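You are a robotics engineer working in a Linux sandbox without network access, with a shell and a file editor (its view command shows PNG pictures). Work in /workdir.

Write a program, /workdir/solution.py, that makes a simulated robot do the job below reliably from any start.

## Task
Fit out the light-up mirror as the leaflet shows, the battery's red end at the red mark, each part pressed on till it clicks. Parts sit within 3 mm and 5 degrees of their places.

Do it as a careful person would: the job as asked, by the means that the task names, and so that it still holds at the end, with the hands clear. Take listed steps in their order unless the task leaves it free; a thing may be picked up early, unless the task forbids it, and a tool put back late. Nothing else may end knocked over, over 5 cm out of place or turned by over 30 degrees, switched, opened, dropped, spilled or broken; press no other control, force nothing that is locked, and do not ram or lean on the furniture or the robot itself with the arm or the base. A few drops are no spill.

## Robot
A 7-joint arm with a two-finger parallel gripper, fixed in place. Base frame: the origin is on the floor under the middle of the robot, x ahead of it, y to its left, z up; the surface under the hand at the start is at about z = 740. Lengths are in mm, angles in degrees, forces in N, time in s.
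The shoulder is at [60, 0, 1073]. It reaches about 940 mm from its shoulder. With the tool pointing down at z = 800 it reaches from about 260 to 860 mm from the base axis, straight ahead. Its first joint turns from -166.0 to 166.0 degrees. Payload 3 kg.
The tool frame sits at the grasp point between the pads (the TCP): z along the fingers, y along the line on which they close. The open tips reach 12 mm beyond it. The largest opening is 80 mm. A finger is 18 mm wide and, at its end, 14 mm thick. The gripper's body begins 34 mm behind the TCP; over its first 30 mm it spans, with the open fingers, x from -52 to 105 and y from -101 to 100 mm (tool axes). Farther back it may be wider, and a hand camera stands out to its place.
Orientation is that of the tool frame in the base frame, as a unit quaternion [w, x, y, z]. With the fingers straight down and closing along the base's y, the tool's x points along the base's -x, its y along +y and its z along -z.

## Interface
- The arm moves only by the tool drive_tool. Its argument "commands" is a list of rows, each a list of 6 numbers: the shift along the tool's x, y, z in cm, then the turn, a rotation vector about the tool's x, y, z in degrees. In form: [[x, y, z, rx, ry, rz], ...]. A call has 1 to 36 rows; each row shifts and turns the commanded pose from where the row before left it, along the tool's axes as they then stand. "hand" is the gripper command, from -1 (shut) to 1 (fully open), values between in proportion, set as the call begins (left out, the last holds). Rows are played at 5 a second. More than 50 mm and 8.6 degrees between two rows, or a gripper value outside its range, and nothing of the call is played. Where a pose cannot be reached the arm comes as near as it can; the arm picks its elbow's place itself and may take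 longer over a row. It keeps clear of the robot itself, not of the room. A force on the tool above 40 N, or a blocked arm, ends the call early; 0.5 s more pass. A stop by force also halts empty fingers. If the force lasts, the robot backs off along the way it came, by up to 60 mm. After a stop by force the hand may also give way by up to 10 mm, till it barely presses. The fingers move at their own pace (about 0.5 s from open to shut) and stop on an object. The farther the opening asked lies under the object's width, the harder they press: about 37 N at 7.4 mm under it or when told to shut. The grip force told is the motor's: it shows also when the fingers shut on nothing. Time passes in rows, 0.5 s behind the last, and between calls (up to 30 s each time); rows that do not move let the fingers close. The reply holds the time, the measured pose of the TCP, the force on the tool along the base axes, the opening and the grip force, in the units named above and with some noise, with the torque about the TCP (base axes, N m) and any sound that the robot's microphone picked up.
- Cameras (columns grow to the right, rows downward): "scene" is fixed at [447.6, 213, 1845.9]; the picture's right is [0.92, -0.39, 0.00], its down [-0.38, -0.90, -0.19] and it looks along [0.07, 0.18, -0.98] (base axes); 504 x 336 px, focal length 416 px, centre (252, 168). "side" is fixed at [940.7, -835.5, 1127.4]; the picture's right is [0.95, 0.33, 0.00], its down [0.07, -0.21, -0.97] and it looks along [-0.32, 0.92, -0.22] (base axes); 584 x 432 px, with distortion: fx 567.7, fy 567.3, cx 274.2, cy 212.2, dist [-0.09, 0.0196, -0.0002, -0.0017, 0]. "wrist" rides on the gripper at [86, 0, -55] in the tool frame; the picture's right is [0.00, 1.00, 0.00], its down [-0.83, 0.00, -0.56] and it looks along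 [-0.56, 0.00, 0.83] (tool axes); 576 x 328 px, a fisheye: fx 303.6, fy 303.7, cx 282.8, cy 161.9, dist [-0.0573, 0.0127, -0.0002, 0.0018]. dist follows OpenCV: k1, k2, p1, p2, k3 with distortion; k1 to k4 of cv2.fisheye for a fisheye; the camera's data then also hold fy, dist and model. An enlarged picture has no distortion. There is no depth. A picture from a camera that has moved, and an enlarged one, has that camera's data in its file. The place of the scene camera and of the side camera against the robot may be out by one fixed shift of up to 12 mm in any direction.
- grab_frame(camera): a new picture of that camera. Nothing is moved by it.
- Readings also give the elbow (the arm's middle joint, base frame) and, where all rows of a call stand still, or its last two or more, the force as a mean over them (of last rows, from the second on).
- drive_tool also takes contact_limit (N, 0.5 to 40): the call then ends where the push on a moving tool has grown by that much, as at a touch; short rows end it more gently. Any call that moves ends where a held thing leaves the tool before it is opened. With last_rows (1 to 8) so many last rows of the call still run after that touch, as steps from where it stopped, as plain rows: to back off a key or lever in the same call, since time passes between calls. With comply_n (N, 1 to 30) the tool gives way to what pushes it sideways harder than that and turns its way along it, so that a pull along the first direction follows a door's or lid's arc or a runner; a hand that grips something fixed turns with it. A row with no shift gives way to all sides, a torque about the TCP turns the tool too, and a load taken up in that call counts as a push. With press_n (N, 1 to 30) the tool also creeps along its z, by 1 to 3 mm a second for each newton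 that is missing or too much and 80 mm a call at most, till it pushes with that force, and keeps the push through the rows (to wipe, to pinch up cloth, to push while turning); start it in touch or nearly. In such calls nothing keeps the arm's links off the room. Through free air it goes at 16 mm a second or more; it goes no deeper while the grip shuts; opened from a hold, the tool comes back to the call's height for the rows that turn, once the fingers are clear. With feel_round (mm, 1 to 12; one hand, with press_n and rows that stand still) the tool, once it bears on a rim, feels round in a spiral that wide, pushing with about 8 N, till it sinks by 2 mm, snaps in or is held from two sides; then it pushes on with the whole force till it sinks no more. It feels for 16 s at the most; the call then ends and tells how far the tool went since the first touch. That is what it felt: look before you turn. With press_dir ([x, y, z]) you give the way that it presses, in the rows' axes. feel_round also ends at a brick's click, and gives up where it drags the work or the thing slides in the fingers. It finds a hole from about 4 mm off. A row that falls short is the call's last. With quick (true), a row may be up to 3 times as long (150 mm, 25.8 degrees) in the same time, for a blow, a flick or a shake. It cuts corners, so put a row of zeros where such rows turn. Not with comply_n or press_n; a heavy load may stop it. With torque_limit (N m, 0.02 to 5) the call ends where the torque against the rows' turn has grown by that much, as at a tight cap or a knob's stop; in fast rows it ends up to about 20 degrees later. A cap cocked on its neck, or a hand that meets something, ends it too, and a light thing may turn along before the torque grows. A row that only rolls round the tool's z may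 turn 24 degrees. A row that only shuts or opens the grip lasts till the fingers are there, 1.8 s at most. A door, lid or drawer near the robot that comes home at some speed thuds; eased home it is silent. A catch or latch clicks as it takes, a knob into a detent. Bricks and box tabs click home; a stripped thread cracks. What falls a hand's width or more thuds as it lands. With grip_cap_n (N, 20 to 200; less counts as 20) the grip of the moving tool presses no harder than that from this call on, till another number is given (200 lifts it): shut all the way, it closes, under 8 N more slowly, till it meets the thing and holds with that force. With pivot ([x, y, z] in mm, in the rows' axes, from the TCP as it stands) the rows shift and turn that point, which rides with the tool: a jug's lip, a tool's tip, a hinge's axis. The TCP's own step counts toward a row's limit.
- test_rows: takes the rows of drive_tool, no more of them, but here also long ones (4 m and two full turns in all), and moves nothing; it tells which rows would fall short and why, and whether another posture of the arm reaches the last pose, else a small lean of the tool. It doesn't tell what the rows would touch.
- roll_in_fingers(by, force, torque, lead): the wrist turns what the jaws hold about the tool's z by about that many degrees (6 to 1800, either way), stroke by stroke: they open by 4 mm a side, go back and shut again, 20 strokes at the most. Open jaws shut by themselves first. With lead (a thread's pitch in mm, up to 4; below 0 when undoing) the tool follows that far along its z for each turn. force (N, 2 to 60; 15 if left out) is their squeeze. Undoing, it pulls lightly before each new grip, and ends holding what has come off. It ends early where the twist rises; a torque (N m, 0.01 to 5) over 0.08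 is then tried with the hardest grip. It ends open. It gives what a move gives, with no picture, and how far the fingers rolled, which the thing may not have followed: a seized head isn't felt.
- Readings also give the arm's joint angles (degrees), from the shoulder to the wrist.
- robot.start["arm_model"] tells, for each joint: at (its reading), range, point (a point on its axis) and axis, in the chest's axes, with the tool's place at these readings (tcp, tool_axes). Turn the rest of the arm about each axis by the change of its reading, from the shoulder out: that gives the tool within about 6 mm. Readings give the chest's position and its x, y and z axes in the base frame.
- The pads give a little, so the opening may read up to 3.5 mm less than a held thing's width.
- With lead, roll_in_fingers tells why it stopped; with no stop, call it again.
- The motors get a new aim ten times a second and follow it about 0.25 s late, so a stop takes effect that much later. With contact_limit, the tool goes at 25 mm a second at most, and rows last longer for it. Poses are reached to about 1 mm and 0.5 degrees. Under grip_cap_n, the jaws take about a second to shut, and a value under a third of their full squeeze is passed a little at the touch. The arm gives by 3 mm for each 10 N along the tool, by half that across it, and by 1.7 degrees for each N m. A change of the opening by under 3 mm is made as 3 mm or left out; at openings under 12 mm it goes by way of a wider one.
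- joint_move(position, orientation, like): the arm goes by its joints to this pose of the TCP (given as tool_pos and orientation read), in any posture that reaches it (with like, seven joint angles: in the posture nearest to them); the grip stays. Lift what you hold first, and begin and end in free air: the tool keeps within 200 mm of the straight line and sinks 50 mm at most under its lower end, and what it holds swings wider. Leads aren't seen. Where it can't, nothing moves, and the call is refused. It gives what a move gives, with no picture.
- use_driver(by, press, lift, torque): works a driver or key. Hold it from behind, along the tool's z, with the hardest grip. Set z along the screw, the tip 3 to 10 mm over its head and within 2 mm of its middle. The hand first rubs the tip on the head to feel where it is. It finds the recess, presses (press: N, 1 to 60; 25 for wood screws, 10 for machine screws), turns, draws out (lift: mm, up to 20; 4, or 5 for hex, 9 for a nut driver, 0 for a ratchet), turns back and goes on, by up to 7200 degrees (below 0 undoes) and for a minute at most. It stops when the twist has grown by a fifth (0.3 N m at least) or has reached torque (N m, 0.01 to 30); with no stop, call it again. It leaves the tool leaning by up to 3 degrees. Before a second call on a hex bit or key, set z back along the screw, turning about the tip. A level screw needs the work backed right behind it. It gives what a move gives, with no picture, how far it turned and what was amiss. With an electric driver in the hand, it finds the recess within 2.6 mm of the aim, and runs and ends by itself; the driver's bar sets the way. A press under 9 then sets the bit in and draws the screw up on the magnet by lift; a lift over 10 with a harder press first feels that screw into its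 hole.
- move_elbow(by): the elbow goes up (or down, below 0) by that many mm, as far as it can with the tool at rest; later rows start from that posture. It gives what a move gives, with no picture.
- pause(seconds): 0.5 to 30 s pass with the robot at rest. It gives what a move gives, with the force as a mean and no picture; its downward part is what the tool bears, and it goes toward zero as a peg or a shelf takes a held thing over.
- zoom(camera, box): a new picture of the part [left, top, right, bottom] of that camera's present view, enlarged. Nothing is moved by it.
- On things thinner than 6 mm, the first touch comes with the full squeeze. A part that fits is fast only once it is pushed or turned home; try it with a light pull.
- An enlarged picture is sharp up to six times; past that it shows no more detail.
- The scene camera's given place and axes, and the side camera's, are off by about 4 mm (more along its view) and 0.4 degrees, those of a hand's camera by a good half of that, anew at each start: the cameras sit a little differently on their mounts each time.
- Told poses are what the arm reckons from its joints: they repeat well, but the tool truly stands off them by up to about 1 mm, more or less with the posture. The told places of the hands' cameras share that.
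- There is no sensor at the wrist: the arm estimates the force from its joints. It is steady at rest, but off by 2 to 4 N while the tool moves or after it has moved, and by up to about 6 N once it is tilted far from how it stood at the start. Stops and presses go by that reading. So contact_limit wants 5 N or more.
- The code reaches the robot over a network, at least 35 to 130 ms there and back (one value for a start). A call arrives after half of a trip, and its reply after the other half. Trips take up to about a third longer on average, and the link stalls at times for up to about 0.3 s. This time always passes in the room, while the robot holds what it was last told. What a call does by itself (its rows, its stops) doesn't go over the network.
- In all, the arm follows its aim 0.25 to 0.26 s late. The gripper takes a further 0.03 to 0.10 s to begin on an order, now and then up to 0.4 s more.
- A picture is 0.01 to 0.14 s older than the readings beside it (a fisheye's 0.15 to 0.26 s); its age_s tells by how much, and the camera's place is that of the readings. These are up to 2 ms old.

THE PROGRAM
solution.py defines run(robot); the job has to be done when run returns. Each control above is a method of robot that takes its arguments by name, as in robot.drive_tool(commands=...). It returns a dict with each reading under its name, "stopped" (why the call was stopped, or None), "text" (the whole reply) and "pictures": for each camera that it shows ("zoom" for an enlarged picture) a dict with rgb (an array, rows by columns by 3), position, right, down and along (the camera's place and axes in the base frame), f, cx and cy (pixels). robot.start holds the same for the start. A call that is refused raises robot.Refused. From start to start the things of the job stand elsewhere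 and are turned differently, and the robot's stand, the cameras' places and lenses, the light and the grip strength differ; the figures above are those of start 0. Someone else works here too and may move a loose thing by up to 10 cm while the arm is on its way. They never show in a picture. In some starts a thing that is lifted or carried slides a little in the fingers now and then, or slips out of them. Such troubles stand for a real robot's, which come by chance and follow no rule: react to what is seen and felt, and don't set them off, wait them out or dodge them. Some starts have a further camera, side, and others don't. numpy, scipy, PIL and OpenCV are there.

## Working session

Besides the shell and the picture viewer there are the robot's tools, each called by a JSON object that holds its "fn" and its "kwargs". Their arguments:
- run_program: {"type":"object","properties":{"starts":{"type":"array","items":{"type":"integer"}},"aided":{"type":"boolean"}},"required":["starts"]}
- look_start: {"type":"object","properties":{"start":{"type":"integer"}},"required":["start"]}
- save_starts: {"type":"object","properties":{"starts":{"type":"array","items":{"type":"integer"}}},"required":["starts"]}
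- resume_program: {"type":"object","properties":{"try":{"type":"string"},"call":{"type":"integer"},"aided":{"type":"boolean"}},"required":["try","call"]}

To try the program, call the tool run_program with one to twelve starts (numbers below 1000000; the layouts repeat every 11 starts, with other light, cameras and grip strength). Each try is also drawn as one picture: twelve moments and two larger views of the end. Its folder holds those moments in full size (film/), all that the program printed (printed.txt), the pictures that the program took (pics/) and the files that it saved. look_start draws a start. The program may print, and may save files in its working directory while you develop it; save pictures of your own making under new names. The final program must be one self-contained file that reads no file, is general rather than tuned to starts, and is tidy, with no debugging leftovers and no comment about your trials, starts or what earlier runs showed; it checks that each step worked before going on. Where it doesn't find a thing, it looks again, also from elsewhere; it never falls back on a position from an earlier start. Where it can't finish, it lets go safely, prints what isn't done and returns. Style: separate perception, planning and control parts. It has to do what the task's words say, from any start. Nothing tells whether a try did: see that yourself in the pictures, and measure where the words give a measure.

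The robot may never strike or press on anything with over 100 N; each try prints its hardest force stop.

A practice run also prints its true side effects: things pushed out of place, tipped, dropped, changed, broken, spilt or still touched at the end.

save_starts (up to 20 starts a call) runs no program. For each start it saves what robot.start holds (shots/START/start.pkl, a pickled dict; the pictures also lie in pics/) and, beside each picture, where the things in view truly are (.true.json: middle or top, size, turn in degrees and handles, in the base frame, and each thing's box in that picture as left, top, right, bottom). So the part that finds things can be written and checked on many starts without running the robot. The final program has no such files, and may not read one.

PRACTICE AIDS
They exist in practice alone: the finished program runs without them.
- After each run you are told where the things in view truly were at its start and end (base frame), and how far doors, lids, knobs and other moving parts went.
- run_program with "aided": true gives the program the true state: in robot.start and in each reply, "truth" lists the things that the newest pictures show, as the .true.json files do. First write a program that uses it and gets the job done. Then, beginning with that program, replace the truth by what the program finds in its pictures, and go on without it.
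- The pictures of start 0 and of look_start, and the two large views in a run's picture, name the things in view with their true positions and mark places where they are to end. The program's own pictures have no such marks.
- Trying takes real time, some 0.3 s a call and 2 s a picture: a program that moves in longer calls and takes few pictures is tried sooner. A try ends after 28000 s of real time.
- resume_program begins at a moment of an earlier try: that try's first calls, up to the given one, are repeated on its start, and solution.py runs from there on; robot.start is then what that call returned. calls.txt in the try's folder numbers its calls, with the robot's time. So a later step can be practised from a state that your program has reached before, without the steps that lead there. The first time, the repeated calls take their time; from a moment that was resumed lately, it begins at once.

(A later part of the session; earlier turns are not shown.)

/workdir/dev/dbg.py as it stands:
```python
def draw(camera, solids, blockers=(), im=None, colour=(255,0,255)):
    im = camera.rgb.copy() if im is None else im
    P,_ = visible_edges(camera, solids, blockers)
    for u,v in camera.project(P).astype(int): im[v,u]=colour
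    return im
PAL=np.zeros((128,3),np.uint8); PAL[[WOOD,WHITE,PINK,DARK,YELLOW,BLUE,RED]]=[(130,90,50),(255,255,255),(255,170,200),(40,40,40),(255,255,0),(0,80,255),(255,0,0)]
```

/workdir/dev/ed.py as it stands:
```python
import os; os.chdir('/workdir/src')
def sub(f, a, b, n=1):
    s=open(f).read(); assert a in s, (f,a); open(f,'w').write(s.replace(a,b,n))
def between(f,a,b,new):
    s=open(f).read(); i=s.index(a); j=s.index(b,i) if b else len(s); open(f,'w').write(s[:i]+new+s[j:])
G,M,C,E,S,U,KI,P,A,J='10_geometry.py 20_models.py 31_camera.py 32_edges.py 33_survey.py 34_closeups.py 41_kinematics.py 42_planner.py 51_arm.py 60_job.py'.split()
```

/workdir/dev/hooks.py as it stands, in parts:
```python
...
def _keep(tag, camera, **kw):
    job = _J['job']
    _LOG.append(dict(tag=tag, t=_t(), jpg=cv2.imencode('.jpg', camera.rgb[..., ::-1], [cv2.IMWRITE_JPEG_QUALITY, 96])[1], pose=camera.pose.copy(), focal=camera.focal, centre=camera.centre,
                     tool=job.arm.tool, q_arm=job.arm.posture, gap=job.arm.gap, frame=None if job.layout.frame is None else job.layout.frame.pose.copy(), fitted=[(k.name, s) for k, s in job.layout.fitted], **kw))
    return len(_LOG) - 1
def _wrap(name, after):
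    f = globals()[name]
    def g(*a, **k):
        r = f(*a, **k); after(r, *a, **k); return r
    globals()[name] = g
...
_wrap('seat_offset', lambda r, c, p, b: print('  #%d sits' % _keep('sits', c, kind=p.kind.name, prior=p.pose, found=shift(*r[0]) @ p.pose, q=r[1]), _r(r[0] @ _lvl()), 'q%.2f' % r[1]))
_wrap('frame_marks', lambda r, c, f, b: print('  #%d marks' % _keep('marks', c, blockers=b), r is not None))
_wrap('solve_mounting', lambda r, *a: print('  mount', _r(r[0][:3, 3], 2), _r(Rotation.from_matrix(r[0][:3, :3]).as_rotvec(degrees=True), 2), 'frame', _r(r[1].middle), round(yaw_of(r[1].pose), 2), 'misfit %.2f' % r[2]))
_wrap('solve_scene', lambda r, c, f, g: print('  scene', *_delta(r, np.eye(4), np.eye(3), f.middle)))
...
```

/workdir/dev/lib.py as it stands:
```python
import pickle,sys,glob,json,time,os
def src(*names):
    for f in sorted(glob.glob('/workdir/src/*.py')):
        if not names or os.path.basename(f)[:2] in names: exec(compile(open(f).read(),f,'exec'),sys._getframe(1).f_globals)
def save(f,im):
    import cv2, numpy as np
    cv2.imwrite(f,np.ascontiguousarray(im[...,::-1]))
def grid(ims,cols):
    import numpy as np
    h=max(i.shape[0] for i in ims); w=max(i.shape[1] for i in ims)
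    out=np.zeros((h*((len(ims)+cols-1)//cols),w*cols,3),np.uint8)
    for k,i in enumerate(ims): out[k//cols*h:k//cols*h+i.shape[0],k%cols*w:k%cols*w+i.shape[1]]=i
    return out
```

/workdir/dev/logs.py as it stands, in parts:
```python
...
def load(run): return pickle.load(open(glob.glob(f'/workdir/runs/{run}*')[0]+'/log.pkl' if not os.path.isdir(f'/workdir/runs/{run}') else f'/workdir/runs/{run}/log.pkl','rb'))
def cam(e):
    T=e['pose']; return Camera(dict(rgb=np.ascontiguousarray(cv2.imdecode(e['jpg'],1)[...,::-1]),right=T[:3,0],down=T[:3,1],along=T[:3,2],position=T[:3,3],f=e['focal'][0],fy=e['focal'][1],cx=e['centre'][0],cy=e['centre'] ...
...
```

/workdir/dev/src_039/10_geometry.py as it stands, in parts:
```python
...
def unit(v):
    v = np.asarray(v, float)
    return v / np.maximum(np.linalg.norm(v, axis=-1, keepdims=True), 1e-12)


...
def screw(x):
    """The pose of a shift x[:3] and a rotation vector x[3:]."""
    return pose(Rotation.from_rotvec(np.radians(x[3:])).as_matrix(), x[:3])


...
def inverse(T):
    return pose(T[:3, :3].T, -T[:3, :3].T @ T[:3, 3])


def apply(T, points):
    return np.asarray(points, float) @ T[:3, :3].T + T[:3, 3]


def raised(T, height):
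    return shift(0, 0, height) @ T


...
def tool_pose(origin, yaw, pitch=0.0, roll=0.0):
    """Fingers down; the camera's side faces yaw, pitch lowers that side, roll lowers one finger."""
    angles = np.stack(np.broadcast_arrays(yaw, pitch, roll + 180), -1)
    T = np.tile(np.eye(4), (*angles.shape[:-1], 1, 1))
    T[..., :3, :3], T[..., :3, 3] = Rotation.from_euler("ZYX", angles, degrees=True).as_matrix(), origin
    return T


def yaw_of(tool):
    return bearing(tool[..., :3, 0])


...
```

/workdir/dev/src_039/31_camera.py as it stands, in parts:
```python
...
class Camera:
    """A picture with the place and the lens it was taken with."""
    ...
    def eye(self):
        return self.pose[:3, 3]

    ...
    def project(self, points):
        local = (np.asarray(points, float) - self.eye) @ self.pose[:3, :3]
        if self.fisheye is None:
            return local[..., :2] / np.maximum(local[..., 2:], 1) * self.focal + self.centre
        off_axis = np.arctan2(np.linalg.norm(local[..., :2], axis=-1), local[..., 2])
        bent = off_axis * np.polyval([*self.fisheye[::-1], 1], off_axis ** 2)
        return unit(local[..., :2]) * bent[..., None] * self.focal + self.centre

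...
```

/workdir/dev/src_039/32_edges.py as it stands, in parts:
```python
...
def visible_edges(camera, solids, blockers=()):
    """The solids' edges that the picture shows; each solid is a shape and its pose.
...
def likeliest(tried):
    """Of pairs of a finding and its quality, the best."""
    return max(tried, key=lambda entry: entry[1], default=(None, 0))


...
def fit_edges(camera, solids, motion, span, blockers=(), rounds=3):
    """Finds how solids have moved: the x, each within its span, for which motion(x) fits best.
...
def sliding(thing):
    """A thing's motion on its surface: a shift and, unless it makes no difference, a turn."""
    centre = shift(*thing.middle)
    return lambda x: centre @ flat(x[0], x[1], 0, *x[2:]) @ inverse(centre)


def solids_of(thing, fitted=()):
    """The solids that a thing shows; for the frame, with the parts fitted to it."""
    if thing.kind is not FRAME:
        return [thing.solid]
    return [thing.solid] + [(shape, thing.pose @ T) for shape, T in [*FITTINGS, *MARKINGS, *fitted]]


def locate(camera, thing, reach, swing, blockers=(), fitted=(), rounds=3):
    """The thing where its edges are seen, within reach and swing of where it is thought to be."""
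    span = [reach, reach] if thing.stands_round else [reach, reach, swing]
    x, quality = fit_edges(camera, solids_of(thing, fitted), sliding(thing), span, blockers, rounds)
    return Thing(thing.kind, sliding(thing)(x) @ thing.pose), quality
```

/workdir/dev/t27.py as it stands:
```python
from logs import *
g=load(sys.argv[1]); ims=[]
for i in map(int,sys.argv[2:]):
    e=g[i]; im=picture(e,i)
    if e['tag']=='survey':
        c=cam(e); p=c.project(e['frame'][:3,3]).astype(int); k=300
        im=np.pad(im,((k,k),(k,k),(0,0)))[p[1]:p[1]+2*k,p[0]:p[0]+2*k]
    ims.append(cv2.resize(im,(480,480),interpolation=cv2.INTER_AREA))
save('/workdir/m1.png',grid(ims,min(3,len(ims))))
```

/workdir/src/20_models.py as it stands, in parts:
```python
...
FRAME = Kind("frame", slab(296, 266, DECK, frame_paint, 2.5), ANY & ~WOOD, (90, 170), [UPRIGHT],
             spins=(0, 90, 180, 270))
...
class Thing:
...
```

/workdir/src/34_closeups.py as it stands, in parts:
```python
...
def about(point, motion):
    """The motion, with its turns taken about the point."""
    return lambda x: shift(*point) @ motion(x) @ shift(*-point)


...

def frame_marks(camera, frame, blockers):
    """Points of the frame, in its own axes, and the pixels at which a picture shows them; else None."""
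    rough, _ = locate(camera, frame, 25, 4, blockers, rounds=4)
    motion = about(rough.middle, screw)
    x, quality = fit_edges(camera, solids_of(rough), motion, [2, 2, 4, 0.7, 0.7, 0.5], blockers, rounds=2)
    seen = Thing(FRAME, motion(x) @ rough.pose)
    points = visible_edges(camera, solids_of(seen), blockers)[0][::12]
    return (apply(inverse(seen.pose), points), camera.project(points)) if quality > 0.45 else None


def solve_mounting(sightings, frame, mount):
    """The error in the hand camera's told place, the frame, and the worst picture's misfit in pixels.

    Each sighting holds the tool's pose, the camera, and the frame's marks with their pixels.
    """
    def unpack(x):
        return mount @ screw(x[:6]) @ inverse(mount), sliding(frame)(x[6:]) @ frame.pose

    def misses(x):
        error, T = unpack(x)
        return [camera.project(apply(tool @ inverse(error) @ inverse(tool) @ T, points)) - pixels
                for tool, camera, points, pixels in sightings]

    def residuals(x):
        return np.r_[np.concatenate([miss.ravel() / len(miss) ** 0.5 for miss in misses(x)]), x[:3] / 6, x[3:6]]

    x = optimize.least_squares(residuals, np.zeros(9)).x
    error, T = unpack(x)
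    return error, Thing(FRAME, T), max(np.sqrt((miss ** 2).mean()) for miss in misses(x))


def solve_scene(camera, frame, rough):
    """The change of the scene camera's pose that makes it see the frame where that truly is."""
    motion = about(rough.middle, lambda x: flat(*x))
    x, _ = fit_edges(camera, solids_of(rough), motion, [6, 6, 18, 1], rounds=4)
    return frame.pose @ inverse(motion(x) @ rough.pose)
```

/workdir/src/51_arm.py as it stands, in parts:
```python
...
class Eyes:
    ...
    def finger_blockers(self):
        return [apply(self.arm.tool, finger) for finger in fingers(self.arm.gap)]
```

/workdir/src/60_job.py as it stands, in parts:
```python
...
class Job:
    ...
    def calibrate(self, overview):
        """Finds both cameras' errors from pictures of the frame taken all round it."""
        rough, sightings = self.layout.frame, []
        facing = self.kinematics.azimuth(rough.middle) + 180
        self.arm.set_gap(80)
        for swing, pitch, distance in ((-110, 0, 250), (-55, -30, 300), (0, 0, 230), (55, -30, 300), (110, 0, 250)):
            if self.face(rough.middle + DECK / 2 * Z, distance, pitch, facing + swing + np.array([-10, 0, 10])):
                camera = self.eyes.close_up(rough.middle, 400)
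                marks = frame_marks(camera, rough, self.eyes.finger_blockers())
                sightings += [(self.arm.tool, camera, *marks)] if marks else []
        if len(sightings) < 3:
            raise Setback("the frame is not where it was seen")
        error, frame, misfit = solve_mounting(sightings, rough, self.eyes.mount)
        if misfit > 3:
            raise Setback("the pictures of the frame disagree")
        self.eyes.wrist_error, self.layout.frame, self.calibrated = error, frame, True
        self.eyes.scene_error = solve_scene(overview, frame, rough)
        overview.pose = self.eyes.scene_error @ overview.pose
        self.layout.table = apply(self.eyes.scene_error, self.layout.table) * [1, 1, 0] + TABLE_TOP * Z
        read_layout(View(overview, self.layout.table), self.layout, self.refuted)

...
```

```bash
cd /workdir; sed -n 253,269p runs/048_start710/printed.txt | grep -v marking | cut -c1-130; echo; grep -A200 -m1 "pick cover" runs/048_start701/printed.txt | grep -E "examine|pick|INJECT (low )?drop|no way" | cut -c1-110 | awk 'NR<14 || /pick|no way/ || $NF>"q0.55"' | head -36; echo; grep -B12 -A5 "no click" runs/048_start704/printed.txt | cut -c1-130; echo; grep -B4 -A3 "button: the arm" runs/048_start707/printed.txt | cut -c1-150; grep -B5 -A5 "no way" runs/048_start708/printed.txt | cut -c1-150
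```

```text
  #91 survey True [0, 0, 0, 1, 1, 1] odd [] [525.8, 304.1, 753.0]
  ELBOW 43 rose 38 tool [0.1, -0.2, -0.2] [-44.0, -37.0, -54.0, 148.0, -34.0, 61.0, 72.0] [-76.0, -24.0, -24.0, 150.0, -12.0, 53.0
  #92 survey True [0, 0, 0, 1, 1, 1] odd [] [525.8, 304.1, 753.0]
  SWEEP 1594.0
  INJECT noroute
  UNTWIST 1618.4 [-25.8, 24.0, 20.2, 87.2, 15.9, 88.3, 51.3] [671.1, -20.2, 1070.5] -> [-26.0, -15.0, 20.0, 112.0, 0.0, 85.0, 51.0
      1620.2 [-24.3, -15.0, 18.9, 111.8, -0.2, 84.9, 51.4] [531.4, -37.4, 1220.1] None
  UNTWIST 1620.2 [-24.3, -15.0, 18.9, 111.8, -0.2, 84.9, 51.4] [531.4, -37.4, 1220.1] -> [-6.0, -15.0, 0.0, 115.0, 0.0, 80.0, -45.
      1623.3 [-7.9, -15.2, 2.0, 115.3, 0.5, 79.8, -45.6] [535.7, -46.5, 1206.9] None
  #93 examine battery 1 [646.1, 79.1] moved [14.4, 1.7, 0.0] 90 q0.46
  #94 examine battery 3 [640.5, 86.8] moved [8.7, 9.4, 15.7] 121 q0.59
  #95 examine battery 3 [628.3, 84.8] moved [-12.2, -2.0, 3.7] 6 q0.52
  #96 examine battery 3 [641.7, 84.9] moved [1.2, -1.9, -0.2] 179 q0.60
t1682 pick battery [642.0, 85.0] pitch -54 gap 67 cost 47.9 -> [250.0, 345.0]

t1604 pick cover [325.0, 284.0] pitch -15 gap 74 cost 2.3 -> (0, -100, 26.0)
  INJECT drop cover [326.0, 398.0, 842.0]
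  #102 examine cover 3 [666.7, 250.4] moved [-0.5, -0.5, 0.0] 180 q0.55
  #103 examine cover 3 [667.0, 251.3] moved [-0.2, 0.3, 0.0] 180 q0.52
cover: no way to take it was found
  #104 examine cover 1 [375.1, 433.2] moved [-17.2, -9.1, 11.4] 95 q0.42
  #105 examine cover 3 [394.2, 430.5] moved [1.9, -11.8, 0.0] 180 q0.36
  #106 examine cover 0 [386.6, 485.6] moved [9.1, -1.7, 0.0] 2 q0.25
  #107 examine cover 3 [367.1, 496.6] moved [-10.3, 9.2, 0.0] 180 q0.32
cover: no way to take it was found
  #113 examine cover 3 [442.2, 473.6] moved [3.5, -1.9, 0.0] 180 q0.30
  #114 examine cover 3 [455.0, 481.4] moved [16.3, 6.0, 0.0] 180 q0.45
  #115 examine cover 3 [360.6, 510.6] moved [8.5, 5.8, 0.0] 180 q0.30
cover: no way to take it was found
  #132 examine cover 3 [665.9, 253.6] moved [0.7, 14.1, 0.0] 180 q0.56
  #139 examine cover 3 [338.5, 487.8] moved [5.4, -15.5, 0.0] 180 q0.67
  #140 examine cover 1 [324.1, 505.5] moved [-9.0, 2.2, 5.8] 96 q0.58
  #142 examine cover 3 [328.1, 494.7] moved [-10.4, 6.9, 0.0] 0 q0.58
  #150 examine button 0 [766.4, 388.6] moved [-0.9, -1.1, 0.0] 0 q0.95
t2300 pick button [766.0, 389.0] pitch 15 gap 31 cost 4.0 -> (-105, -100, 26.0)
  #153 examine knob 0 [528.0, 295.9] moved [-0.4, -0.3, 0.0] 0 q0.89
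t2346 pick knob [528.0, 296.0] pitch -0 gap 37 cost 1.7 -> (105, -100, 26.0)

  #123 survey True [0, 3, 1, 1, 1, 1] odd [] [494.6, 360.5, 753.0]
  #124 frame [1.6, -1.9, 0.0] [0.0, 0.0, 0.0] q0.94
  #125 sits [-6.8, -1.0, -4.8] q0.27
  #126 examine globe 0 [197.6, 596.0] moved [-3.5, -2.9, 0.0] 0 q0.90
t2032 pick globe [198.0, 596.0] pitch -54 gap 52 cost 1.7 -> (-116, 100, 52.0)
   gap 37.6 36.6
  #127 frame [5.3, 1.3, 1.8] [0.0, 0.0, -0.1] q0.74
  #128 held [1.6, 0.5, -1.0] [0.0, 0.1, 0.0] q0.96
     {'contact_limit': 8} [-0.0, 0.6, 33.5] F [0.5, 2.7, 0.7] gap 37.6  
     {'contact_limit': 7} [-0.4, 0.3, -1.1] F [-2.5, -0.1, 2.8] gap 37.6  
     {'contact_limit': 31.0} [1.5, 0.3, -7.0] F [-6.3, -8.1, 28.7] gap 37.4  
  #129 frame [-2.2, -0.5, -0.5] [0.0, 0.0, -0.5] q0.66
globe: no click was heard
  #130 survey True [0, 2, 1, 1, 1, 1] odd [] [494.9, 360.6, 753.0]
  #131 frame [4.5, 1.3, 1.7] [0.0, 0.0, 0.1] q0.85
  #132 sits [-0.6, 0.0, -0.4] q0.87
  POKE
     {'contact_limit': 7} [481.8, 517.2, 825.4] F [0.9, 0.3, 0.7] gap 0.0  stop

t1696 pick button [597.0, -3.0] pitch -0 gap 31 cost 3.7 -> (-105, -100, 26.0)
   gap 16.8 30.8
  INJECT frame [-58.1, 39.0, 0.0] 0
  NOROUTE 100 [51.0, 49.0, -48.0, 122.0, 62.0, 39.0, 80.0] [596.0, -3.0, 756.0] [216.0, 306.0, 840.0]
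button: the arm did not get there
  #101 survey False [0, 0, 0, 0, 1, 1] odd [] [358.4, 331.2, 753.0]
  NOROUTE 102 [86.0, 35.0, -128.0, 148.0, 31.0, 60.0, 20.0] [368.0, -258.0, 1020.0] [-10.0, 394.0, 1020.0]
  UNTWIST 1722.5 [86.4, 38.8, -132.1, 143.2, 30.1, 68.2, 19.9] [367.7, -258.2, 1070.0] -> [86.0, -15.0, -132.0, 93.0, 0.0, 85.0, 20.0]
  #88 survey True [0, 0, 1, 1, 1, 1] odd [] [394.5, 396.0, 753.0]
  INJECT hide battery
  #89 survey True [0, 0, 1, 1, 1, 1] odd [] [394.5, 396.0, 753.0]
  INJECT hide battery
  SWEEP 1538.2
battery: no way to take it was found
  #90 examine battery 0 [646.5, 373.4] moved [-0.7, 0.1, 0.0] 0 q0.99
t1585 pick battery [647.0, 373.0] pitch -15 gap 41 cost 1.0 -> (0, -100, 17.0)
   gap 27.1 37.2
  #91 frame [-0.3, -0.8, 0.0] [0.0, 0.0, -0.1] q0.97
  #92 held [-0.2, -0.1, -0.3] [0.0, -1.2, -0.0] q1.00
```

```bash
cd /workdir; grep -A22 "#139 examine" runs/048_start701/printed.txt | grep -v marking | cut -c1-150; cd dev; python t27.py 048_start701 101 139 140 142 147 149
```

```text
  #139 examine cover 3 [338.5, 487.8] moved [5.4, -15.5, 0.0] 180 q0.67
  #140 examine cover 1 [324.1, 505.5] moved [-9.0, 2.2, 5.8] 96 q0.58
  #141 examine cover 0 [337.1, 484.8] moved [-1.4, -3.0, 0.0] 180 q0.42
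  #142 examine cover 3 [328.1, 494.7] moved [-10.4, 6.9, 0.0] 0 q0.58
cover: the part is not where it was seen
  #143 frame [-0.4, 0.2, -0.1] [0.0, 0.0, 0.1] q0.97
  #144 sits [-0.2, 0.1, 0.7] q0.66
cover: none that can be taken is to be seen
  #145 survey True [0, 0, 0, 0, 1, 1] odd [] [395.3, 468.1, 753.0]
  #146 survey True [0, 0, 0, 0, 1, 1] odd [] [395.3, 468.1, 753.0]
  ELBOW 92 rose 87 tool [0.8, 0.2, -0.2] [-32.0, -50.0, -63.0, 146.0, -46.0, 70.0, 81.0] [-75.0, -24.0, -24.0, 149.0, -12.0, 54.0, 54.0] 
  #147 survey True [0, 0, 0, 0, 1, 1] odd [] [395.3, 468.1, 753.0]
  SWEEP 2209.3
  ELBOW 54 rose 49 tool [0.8, -0.1, 0.3] [-19.0, 35.0, 70.0, 138.0, -53.0, 42.0, -48.0] [16.0, 14.0, 37.0, 141.0, -17.0, 29.0, -73.0] 
  #148 frame [-0.2, 0.7, -0.1] [0.0, 0.0, 0.1] q0.97
  #149 sits [0.0, -0.0, 1.1] q0.86
  POKE
     {'contact_limit': 7} [324.4, 397.8, 798.3] F [-0.6, 2.0, 2.8] gap 0.0  stop
     {'contact_limit': 34.0} [324.6, 397.3, 797.1] F [0.0, 0.7, 1.4] gap 0.0 snap stop
  #150 examine button 0 [766.4, 388.6] moved [-0.9, -1.1, 0.0] 0 q0.95
t2300 pick button [766.0, 389.0] pitch 15 gap 31 cost 4.0 -> (-105, -100, 26.0)
```

View /workdir/m1.png

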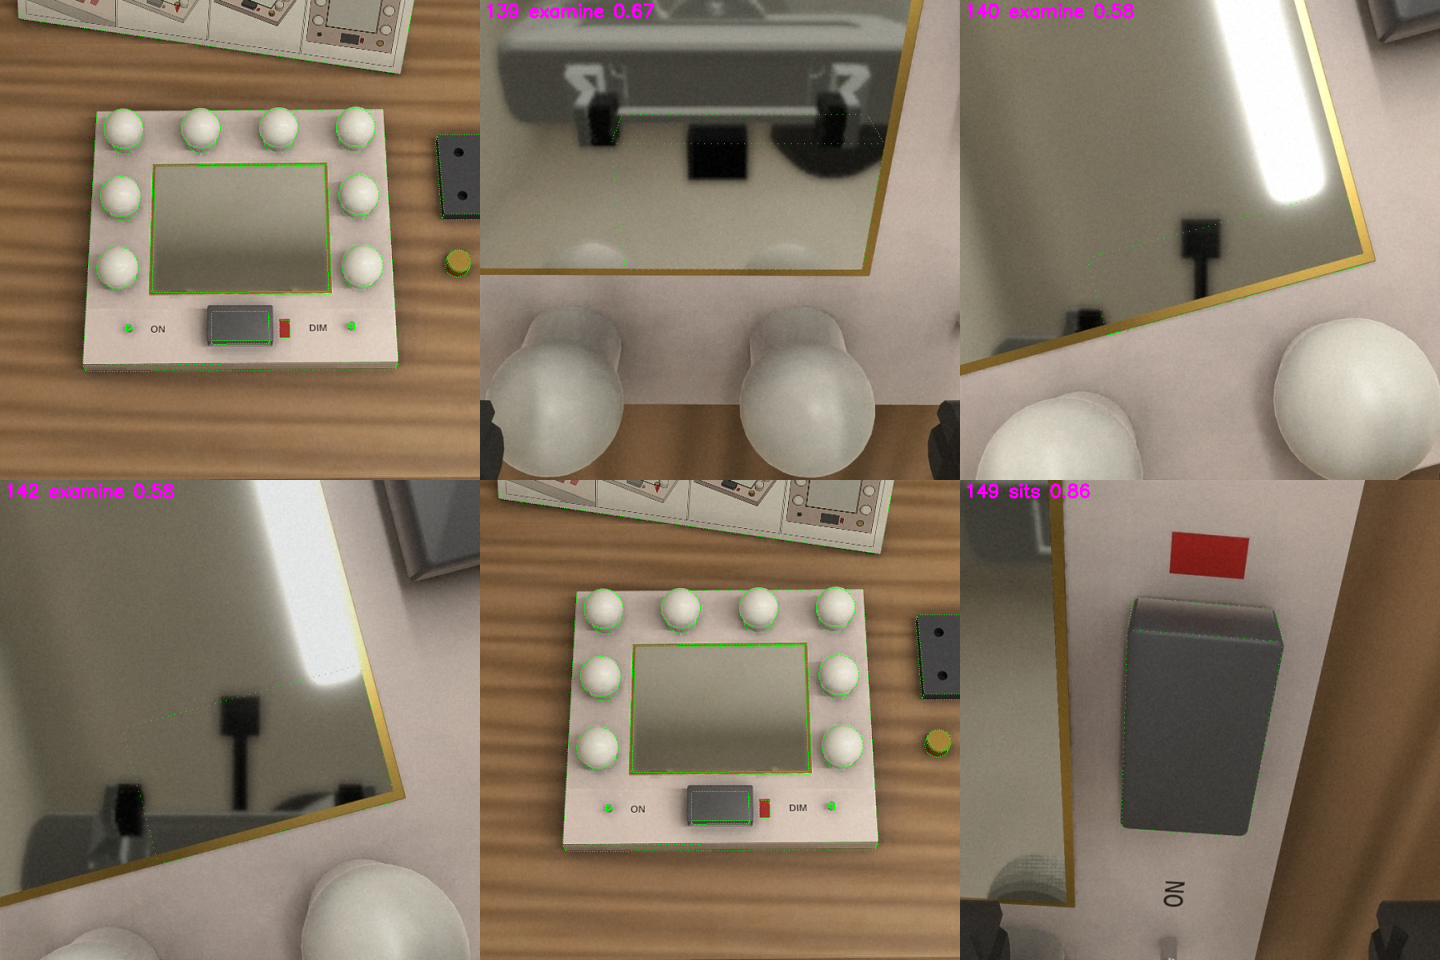

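```bash
cd /workdir; grep -E -B14 "#123 survey" runs/048_start704/printed.txt | cut -c1-150; grep -A12 "#132 sits" runs/048_start704/printed.txt | cut -c1-150; cd dev; python t27.py 048_start704 124 127 129 131 130 132
```

```text
   gap 37.6 36.5
  #118 frame [0.5, 2.3, -0.4] [0.0, 0.0, 0.3] q0.63
  #119 held [1.3, 0.6, -0.2] [0.0, 0.3, 0.0] q0.99
     {'contact_limit': 8} [0.5, 0.1, 33.7] F [0.1, 2.0, -0.1] gap 37.6  
     {'contact_limit': 7} [0.6, 0.4, 1.2] F [-0.8, 0.9, 4.9] gap 37.6  
     {'contact_limit': 29.1} [2.0, 0.7, -6.7] F [-11.9, -5.7, 29.2] gap 37.6 snap 
  #120 examine globe 0 [180.7, 626.2] moved [-4.3, -3.5, 0.0] 0 q0.96
t1934 pick globe [181.0, 626.0] pitch 0 gap 52 cost 3.9 -> [203.0, 602.0]
   gap 37.0 36.5
  #121 examine globe 0 [197.6, 597.5] moved [-2.2, -2.5, 0.0] 1 q0.92
t1970 pick globe [198.0, 597.0] pitch -54 gap 52 cost 1.7 -> (-116, 100, 52.0)
   gap 37.4 36.6
  #122 frame [3.7, 2.7, 2.0] [0.0, 0.0, -0.2] q0.70
globe: the frame is not where it was
  #123 survey True [0, 3, 1, 1, 1, 1] odd [] [494.6, 360.5, 753.0]
  #132 sits [-0.6, 0.0, -0.4] q0.87
  POKE
     {'contact_limit': 7} [481.8, 517.2, 825.4] F [0.9, 0.3, 0.7] gap 0.0  stop
     {'contact_limit': 34.0} [481.7, 517.0, 824.0] F [-1.6, 0.2, 5.0] gap 0.0 snap stop
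  #133 examine globe 0 [101.9, 648.4] moved [-2.4, -2.3, 0.0] 0 q0.83
t2130 pick globe [102.0, 648.0] pitch -54 gap 52 cost 1.8 -> (116, 100, 52.0)
   gap 37.4 36.4
  #134 frame [4.2, 0.6, -1.0] [0.0, 0.0, 0.0] q0.83
  #135 held [1.4, 0.7, -0.2] [-0.0, -0.0, -0.0] q0.92
     {'contact_limit': 8} [0.0, -0.5, 34.2] F [0.7, 2.3, -0.6] gap 37.4  
     {'contact_limit': 7} [0.4, 1.1, 1.1] F [0.1, -0.1, 4.5] gap 37.4  
     {'contact_limit': 29.5} [1.4, 0.7, -3.3] F [-2.1, -0.9, 1.8] gap 37.4 snap stop
  #136 examine globe 0 [425.6, 569.4] moved [-1.3, 0.7, 0.0] 0 q0.92
```

View /workdir/m1.png

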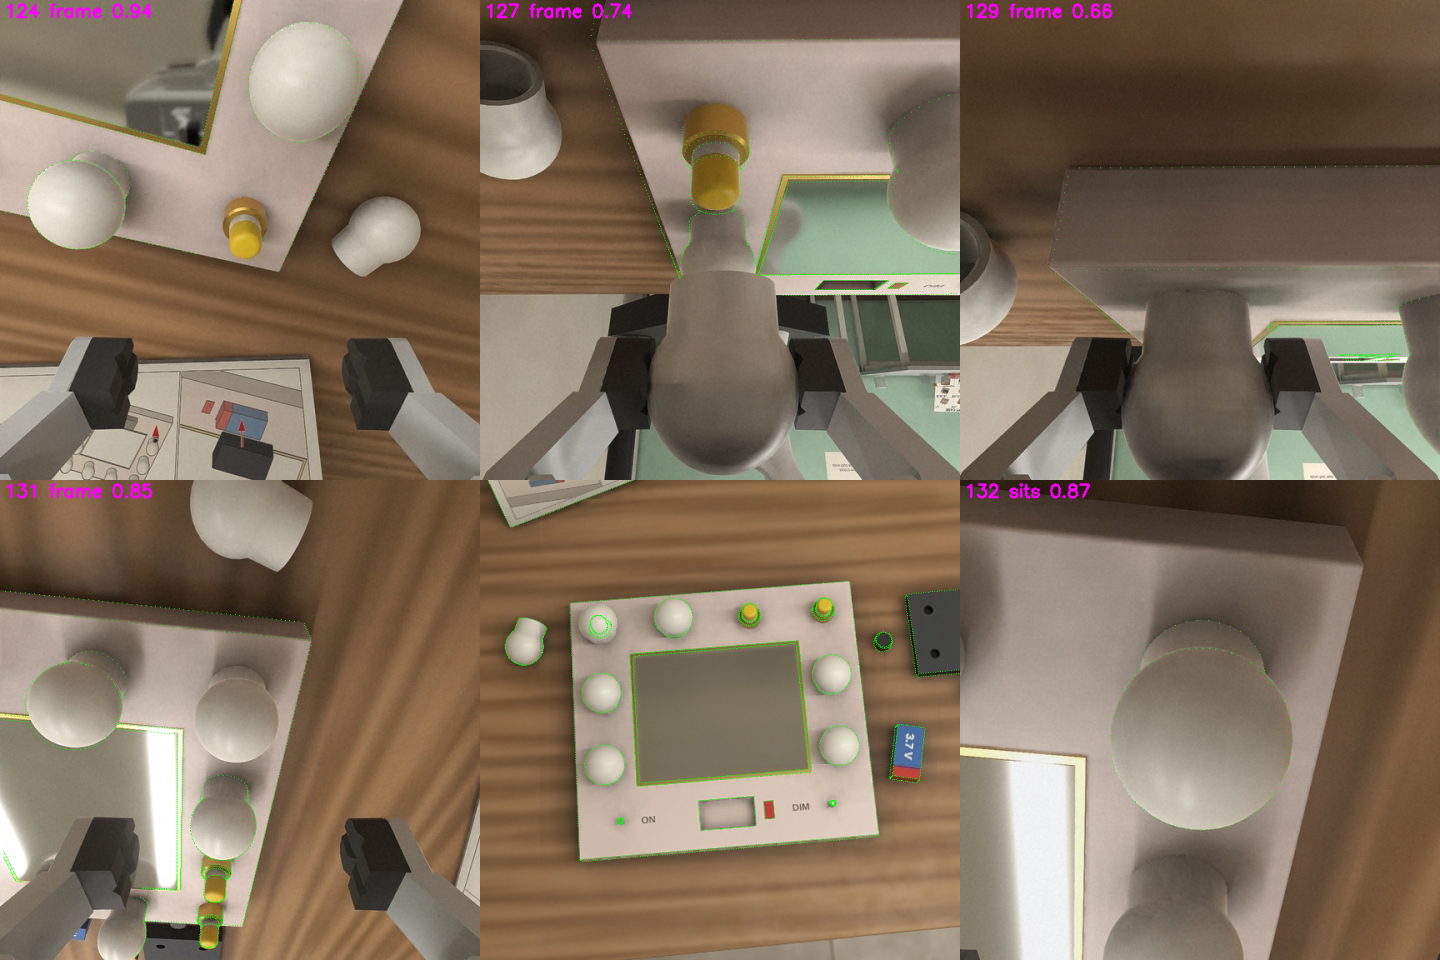

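```bash
cd /workdir; head -12 runs/048_start704/printed.txt | cut -c1-150; grep -E "#[0-9]+ (frame|held)" runs/048_start704/printed.txt | awk '{print $1,$2,$3,$4,$5,$NF}' | sed -n 1,24p | paste - - ; grep -h "mount" runs/048_*/printed.txt runs/047_*/printed.txt runs/038_*/printed.txt | awk '{print $NF}' | sort -n | tr '\n' ' '
```

```text
  #0 survey True [8, 8, 1, 1, 1, 1] odd [] [493.8, 370.4, 753.0]
  #1 marks True
  #2 marks True
  #3 marks True
  #4 marks True
  #5 marks True
  mount [-1.31, -0.83, 5.35] [-0.11, -0.33, 0.25] frame [491.5, 360.5, 753.0] -45.99 misfit 2.62
  scene [-2.1, -9.6, -1.8] [0.0, 0.0, -0.8]
  #6 survey True [8, 8, 1, 1, 1, 1] odd [] [491.5, 360.5, 753.0]
  #7 examine lamp 0 [621.9, 142.9] moved [-5.0, 2.2, 0.0] 14 q0.00
  #8 examine lamp 0 [628.4, 143.6] moved [1.5, 2.9, 0.0] 11 q0.00
lamp: the part is not where it was seen
#12 frame [-0.4, 1.3, -0.2] q0.81	#13 held [0.6, 0.5, -0.2] q0.97
#17 frame [2.4, 1.1, 1.9] q0.80	#22 frame [2.4, -0.1, -1.6] q0.83
#23 held [0.2, 0.4, -0.8] q0.90	#26 frame [0.4, 1.3, -0.8] q0.72
#28 frame [2.9, -0.1, 0.7] q0.92	#33 frame [2.7, 0.0, -1.3] q0.70
#34 held [0.7, 0.5, -0.9] q0.94	#37 frame [0.2, 0.4, -0.8] q0.76
#39 frame [2.8, 1.6, 2.1] q0.77	#42 frame [3.5, -0.3, -1.2] q0.78
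#43 held [0.6, 0.3, -0.3] q0.88	#48 frame [4.7, 0.5, 1.4] q0.85
#54 frame [-0.1, 1.5, -1.0] q0.66	#55 held [0.8, 0.2, -0.6] q0.96
#57 frame [1.4, 1.8, -1.5] q0.87	#58 held [0.4, 0.3, -0.1] q0.98
#62 frame [2.0, -0.5, 0.4] q0.36	#64 frame [3.6, -0.2, 0.4] q0.94
#67 frame [2.4, -1.1, -0.9] q0.87	#68 held [0.5, 0.2, -0.2] q0.96
#71 frame [0.7, 0.1, -0.6] q0.72	#73 frame [2.1, 2.1, 1.5] q0.81
0.19 0.20 0.21 0.22 0.23 0.23 0.23 0.23 0.24 0.25 0.25 0.26 0.27 0.27 0.28 0.28 0.29 0.33 0.33 0.34 0.35 0.37 0.38 0.39 0.40 0.41 0.41 0.42 0.43 0.46 0.54 1.40 2.62 
```

```bash
cd /workdir; grep -l "misfit 1.40" runs/04[78]_*/printed.txt runs/038_*/printed.txt; cd dev; cat > t62.py <<'E'
from logs import *
st=pickle.load(open('/workdir/shots/0/start.pkl','rb')); mount=inverse(tool_pose(st['tool_pos'],180))@Camera(st['pictures']['wrist']).pose
ims=[]
for run in sys.argv[1:]:
    g=load(run); S=[]
    for i,e in enumerate(g[:8]):
        if e['tag']!='marks': continue
        c=cam(e); rough=Thing(FRAME,e['frame'])
        r,q0=locate(c,rough,25,4,e['blockers'],rounds=4); m=about(r.middle,screw)
        x,q=fit_edges(c,solids_of(r),m,[2,2,4,.7,.7,.5],e['blockers'],rounds=2)
        print(run,i,np.round(r.middle,1),round(yaw_of(r.pose),2),'q0 %.2f'%q0,np.round(x,1),'q %.2f'%q)
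        S.append((e['tool'],c,*frame_marks(c,rough,e['blockers'])))
        im=c.rgb.copy(); draw(c,solids_of(Thing(FRAME,m(x)@r.pose)),e['blockers'],im,(0,255,0)); ims.append(cv2.resize(im,(380,380),interpolation=cv2.INTER_AREA))
    for k in range(-1,len(S)):
        E,F,mis=solve_mounting([s for j,s in enumerate(S) if j!=k],rough,mount); print('  without',k,np.round(E[:3,3],1),np.round(F.middle,1),round(yaw_of(F.pose),2),round(mis,2))
save('/workdir/m1.png',grid(ims,5))
E
python t62.py 048_start704 $(grep -l "misfit 1.40" ../runs/04[78]_*/printed.txt ../runs/038_*/printed.txt | cut -d/ -f3)
```

```text
runs/048_start700/printed.txt
048_start704 1 [491.1 357.7 753. ] -45.51 q0 0.39 [ 0.8  3.8  5.3  0.6  0.7 -0.5] q 0.52
048_start704 2 [490.7 364.5 753. ] -45.58 q0 0.58 [-0.  -2.6  6.7 -0.2 -0.2 -0.1] q 0.93
048_start704 3 [494.8 361.4 753. ] -45.91 q0 0.41 [-3.3 -0.1  3.  -0.2 -0.2 -0.2] q 0.56
048_start704 4 [490.2 364.3 753. ] -45.59 q0 0.57 [ 0.3 -3.2  6.4  0.  -0.1 -0.1] q 0.92
048_start704 5 [491.2 363.7 753. ] -45.31 q0 0.53 [ 2.3 -4.5  5.5 -0.2 -0.  -0.3] q 0.91
  without -1 [ 0.3 -0.4  5.3] [491.9 360.6 753. ] -46.18 2.19
  without 0 [-0.8 -0.3  4.8] [491.9 361.2 753. ] -46.08 1.89
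  without 1 [-0.3 -0.3  4.9] [492.2 360.4 753. ] -46.25 1.42
  without 2 [ 0.1 -0.2  6.1] [491.8 360.5 753. ] -46.21 1.98
  without 3 [ 0.5 -0.8  5.1] [492.2 360.6 753. ] -45.85 2.2
  without 4 [ 1.3 -1.2  5.1] [491.4 360.5 753. ] -46.26 2.18
048_start700 1 [681.1  34.  753. ] 173.13 q0 0.46 [-2.   1.9  5.8  0.   0.1  0.7] q 0.89
048_start700 2 [680.3  32.  753. ] 173.42 q0 0.52 [-2.6 -0.9  7.3 -0.   0.1  0.4] q 0.90
048_start700 3 [681.3  30.6 753. ] 173.61 q0 0.45 [-4.2 -1.1  5.4 -0.1  0.8  0.2] q 0.67
048_start700 4 [683.2  29.7 753. ] 173.7 q0 0.52 [-3.  -1.8  7.7 -0.   0.   0.1] q 0.92
048_start700 5 [679.3  31.7 753. ] 174.07 q0 0.52 [ 3.7 -5.3  5.6 -0.2  0.  -0.1] q 0.77
  without -1 [-2.9  1.3  6. ] [680.6  30.5 753. ] 173.94 1.36
  without 0 [-2.3  1.   6. ] [680.7  30.1 753. ] 174.09 0.87
  without 1 [-2.9  1.5  5.9] [680.6  30.6 753. ] 173.76 1.22
  without 2 [-4.5  1.6  5.8] [680.1  30.6 753. ] 173.97 0.37
  without 3 [-3.2  1.1  5.8] [680.7  30.6 753. ] 174.13 1.2
  without 4 [-2.5  1.6  6. ] [680.7  30.8 753. ] 173.79 1.06
```

View /workdir/m1.png

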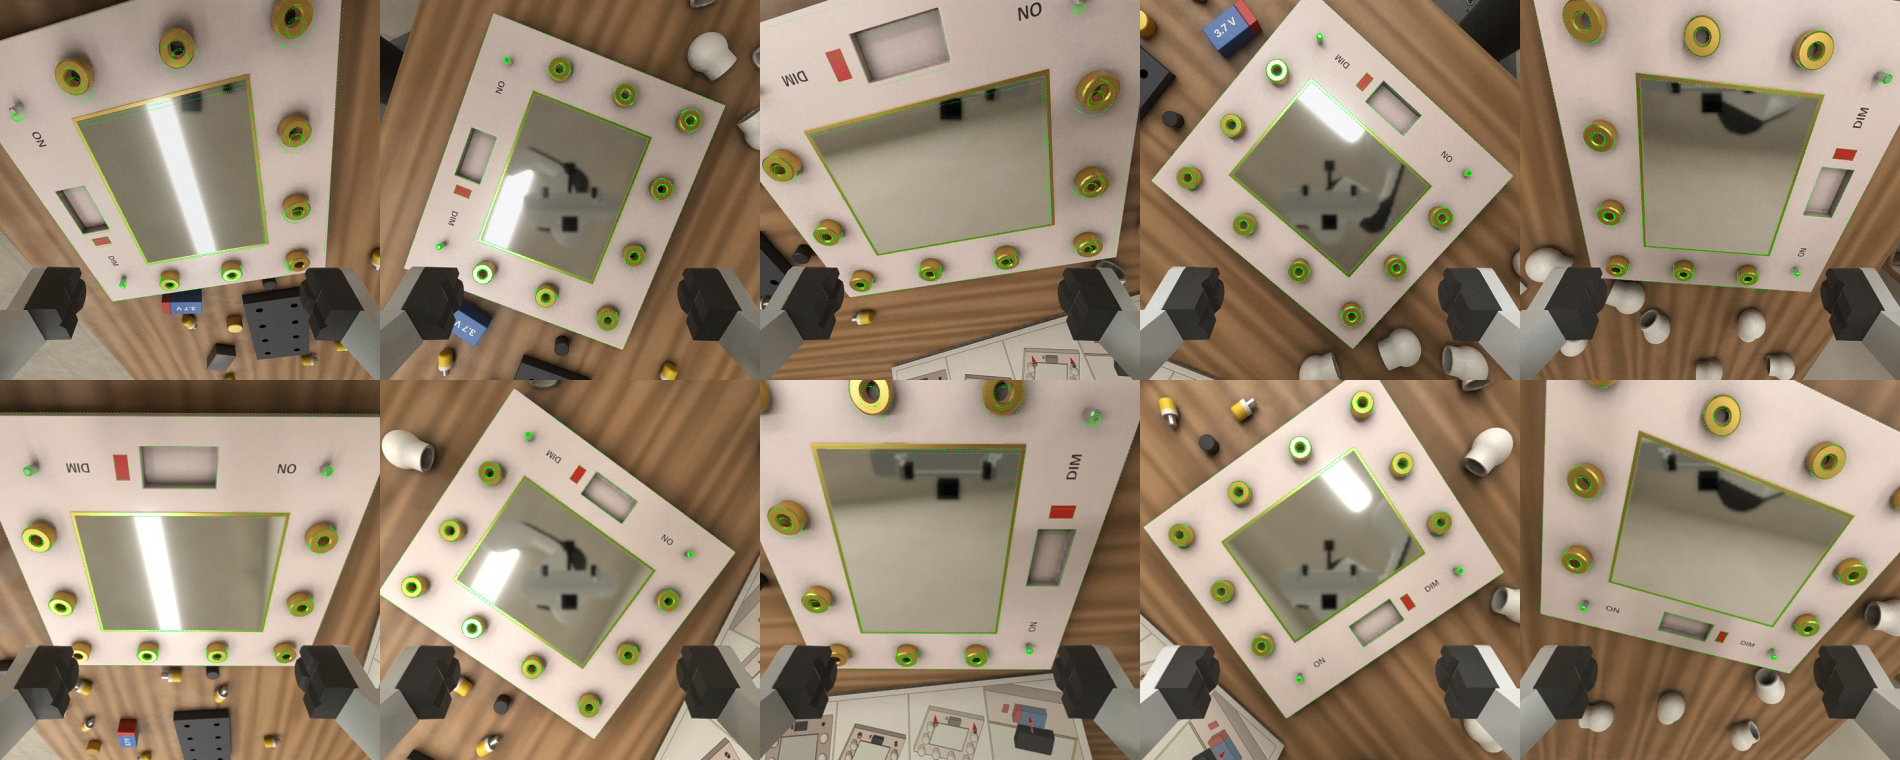

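```bash
cd /workdir/dev; cat > e3.py <<'E'
from ed import *
between(U,'def frame_marks(','def solve_scene(','''def frame_marks(camera, frame, blockers):
    """Points of the frame, in its own axes, the pixels at which a picture shows them, and the fit's quality."""
    def fit(height):
        rough, _ = locate(camera, Thing(FRAME, raised(frame.pose, height)), 25, 4, blockers, rounds=4)
        motion = about(rough.middle, screw)
        x, quality = fit_edges(camera, solids_of(rough), motion, [2, 2, 4, 0.7, 0.7, 0.5], blockers, rounds=2)
        return Thing(FRAME, motion(x) @ rough.pose), quality

    seen, quality = fit(0)
    if quality < 0.85:
        seen, quality = likeliest([(seen, quality), *map(fit, (-10, -5, 5, 10))])
    points = visible_edges(camera, solids_of(seen), blockers)[0][::12]
    return apply(inverse(seen.pose), points), camera.project(points), quality


def solve_mounting(sightings, frame, mount):
    """The error in the hand camera's told place, the frame, and the worst picture's misfit in pixels.

    Each sighting holds the tool's pose, the camera, and the frame's marks with their pixels.
    """
    def unpack(x):
        return mount @ screw(x[:6]) @ inverse(mount), sliding(frame)(x[6:]) @ frame.pose

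    def misses(x):
        error, T = unpack(x)
        return [camera.project(apply(tool @ inverse(error) @ inverse(tool) @ T, points)) - pixels
                for tool, camera, points, pixels in sightings]

    def residuals(x):
        return np.r_[np.concatenate([miss.ravel() / len(miss) ** 0.5 for miss in misses(x)]), x[:3] / 6, x[3:6]]

    x = optimize.least_squares(residuals, np.zeros(9)).x
    error, T = unpack(x)
    return error, Thing(FRAME, T), max(np.sqrt((miss ** 2).mean()) for miss in misses(x))


def best_mounting(sightings, frame, mount):
    """Like solve_mounting, but leaves out a picture that disagrees with the others."""
    solution = solve_mounting(sightings, frame, mount)
    if solution[2] < 0.7 or len(sightings) < 4:
        return solution
    others = [[other for other in sightings if other is not sighting] for sighting in sightings]
    return min((solve_mounting(rest, frame, mount) for rest in others), key=lambda solution: solution[2])


''')
sub(J,'''                marks = frame_marks(camera, rough, self.eyes.finger_blockers())
                sightings += [(self.arm.tool, camera, *marks)] if marks else []
''','''                *marks, quality = frame_marks(camera, rough, self.eyes.finger_blockers())
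                sightings += [(self.arm.tool, camera, *marks)] if quality > 0.5 else []
''')
sub(J,'''solve_mounting(sightings, rough, self.eyes.mount)
        if misfit > 3:''','''best_mounting(sightings, rough, self.eyes.mount)
        if misfit > 1.5:''')
s=open('/workdir/dev/hooks.py').read()
s=s.replace("_keep('marks', c, blockers=b), r is not None))","_keep('marks', c, blockers=b), 'q%.2f' % r[2]))").replace("_wrap('solve_mounting'","_wrap('best_mounting'")
open('/workdir/dev/hooks.py','w').write(s)
E
python e3.py; cat > t63.py <<'E'
from logs import *
import time
st=pickle.load(open('/workdir/shots/0/start.pkl','rb')); mount=inverse(tool_pose(st['tool_pos'],180))@Camera(st['pictures']['wrist']).pose
rng=np.random.default_rng(1)
for run in sys.argv[1:]:
    g=load(run); out=[]
    for trial in range(3):
        D=np.eye(4) if trial==0 else mount@screw(np.r_[unit(rng.normal(size=3))*7,unit(rng.normal(size=3))*0.6])@inverse(mount)
        S=[]; qs=[]; t=time.time()
        for e in g[:8]:
            if e['tag']!='marks': continue
            c=cam(e); rough=Thing(FRAME,e['frame']); c.pose=e['tool']@D@inverse(e['tool'])@c.pose
            *m,q=frame_marks(c,rough,e['blockers']); qs.append(q)
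            if q>.5: S.append((e['tool'],c,*m))
        E,F,mis=best_mounting(S,rough,mount); E=inverse(mount)@E@D@mount
        out.append('%s mis %.2f minq %.2f %.0fs'%(np.round(E[:3,3],1),mis,min(qs),time.time()-t))
    print(run[-3:],' | '.join(out),flush=True)
E
python t63.py 048_start70{0,1,2,3,4,5} 047_start60{1,3} > /tmp/a.txt & python t63.py 048_start7{06,07,08,09,10} 047_start60{6,8,9} > /tmp/b.txt; wait; cat /tmp/a.txt /tmp/b.txt
```

```text
700 [1.  0.7 7.6] mis 0.23 minq 0.89 9s | [1.1 0.9 7.6] mis 0.24 minq 0.89 9s | [0.9 1.  7.5] mis 0.30 minq 0.89 3s
701 [ 1.2 -0.   2.1] mis 0.33 minq 0.87 3s | [0.7 0.1 2. ] mis 0.34 minq 0.88 3s | [ 0.7 -0.1  2.1] mis 0.34 minq 0.88 4s
702 [ 1.  -0.8 -1.8] mis 0.35 minq 0.85 6s | [ 0.6 -1.1 -1.8] mis 0.39 minq 0.85 6s | [ 1.4 -0.8 -1.8] mis 0.33 minq 0.85 7s
703 [ 0.1  1.6 -1.2] mis 0.23 minq 0.86 4s | [ 0.2  1.3 -1.1] mis 0.28 minq 0.86 12s | [-0.1  1.3 -1.2] mis 0.32 minq 0.86 7s
704 [-0.2 -0.2  6.7] mis 0.42 minq 0.88 10s | [-0.2 -0.1  6.8] mis 0.42 minq 0.87 10s | [ 0.3 -0.5  6.8] mis 0.43 minq 0.88 3s
705 [2.6 0.9 1.6] mis 0.55 minq 0.86 4s | [2.5 0.9 1.6] mis 0.55 minq 0.86 11s | [2.3 1.2 1.5] mis 0.54 minq 0.86 13s
601 [-0.6 -0.8 -2.9] mis 0.46 minq 0.89 4s | [-1.1 -0.5 -2.9] mis 0.54 minq 0.88 3s | [-0.6 -1.  -2.9] mis 0.47 minq 0.87 10s
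603 [-0.1 -1.7 -2.2] mis 0.33 minq 0.85 2s | [ 0.2 -1.5 -2.3] mis 0.35 minq 0.85 4s | [ 0.  -1.6 -2.2] mis 0.36 minq 0.85 2s
706 [-1.7  0.2 -0.9] mis 0.22 minq 0.86 4s | [-1.7  0.3 -0.9] mis 0.21 minq 0.86 4s | [-1.9  0.5 -0.9] mis 0.27 minq 0.85 4s
707 [ 1.3 -0.6 -3.1] mis 0.21 minq 0.85 4s | [ 0.7 -0.4 -3.1] mis 0.30 minq 0.85 4s | [ 0.7 -0.7 -3.1] mis 0.31 minq 0.85 4s
708 [ 1.7  0.9 -3.1] mis 0.28 minq 0.86 4s | [ 1.3  0.5 -3. ] mis 0.36 minq 0.86 4s | [ 2.1  0.9 -3.1] mis 0.30 minq 0.86 6s
709 [3.1 0.  0.5] mis 0.39 minq 0.88 4s | [ 3.1 -0.3  0.5] mis 0.41 minq 0.85 6s | [ 2.8 -0.3  0.5] mis 0.47 minq 0.85 3s
710 [-0.2  0.7 -0.8] mis 0.20 minq 0.88 3s | [-0.2  0.8 -0.8] mis 0.20 minq 0.88 4s | [ 0.3  0.4 -0.8] mis 0.23 minq 0.87 10s
606 [ 1.  -0.6  1.8] mis 0.25 minq 0.86 3s | [ 0.9 -0.6  1.8] mis 0.28 minq 0.86 11s | [ 0.7 -0.4  1.7] mis 0.29 minq 0.86 12s
608 [-0.5 -1.3 -1.5] mis 0.28 minq 0.87 3s | [-1.  -1.  -1.5] mis 0.28 minq 0.87 4s | [-0.4 -1.5 -1.4] mis 0.32 minq 0.88 9s
609 [0.4 0.2 5.2] mis 0.38 minq 0.86 4s | [0.7 0.4 5.2] mis 0.42 minq 0.86 11s | [0.6 0.3 5.2] mis 0.37 minq 0.86 12s
```

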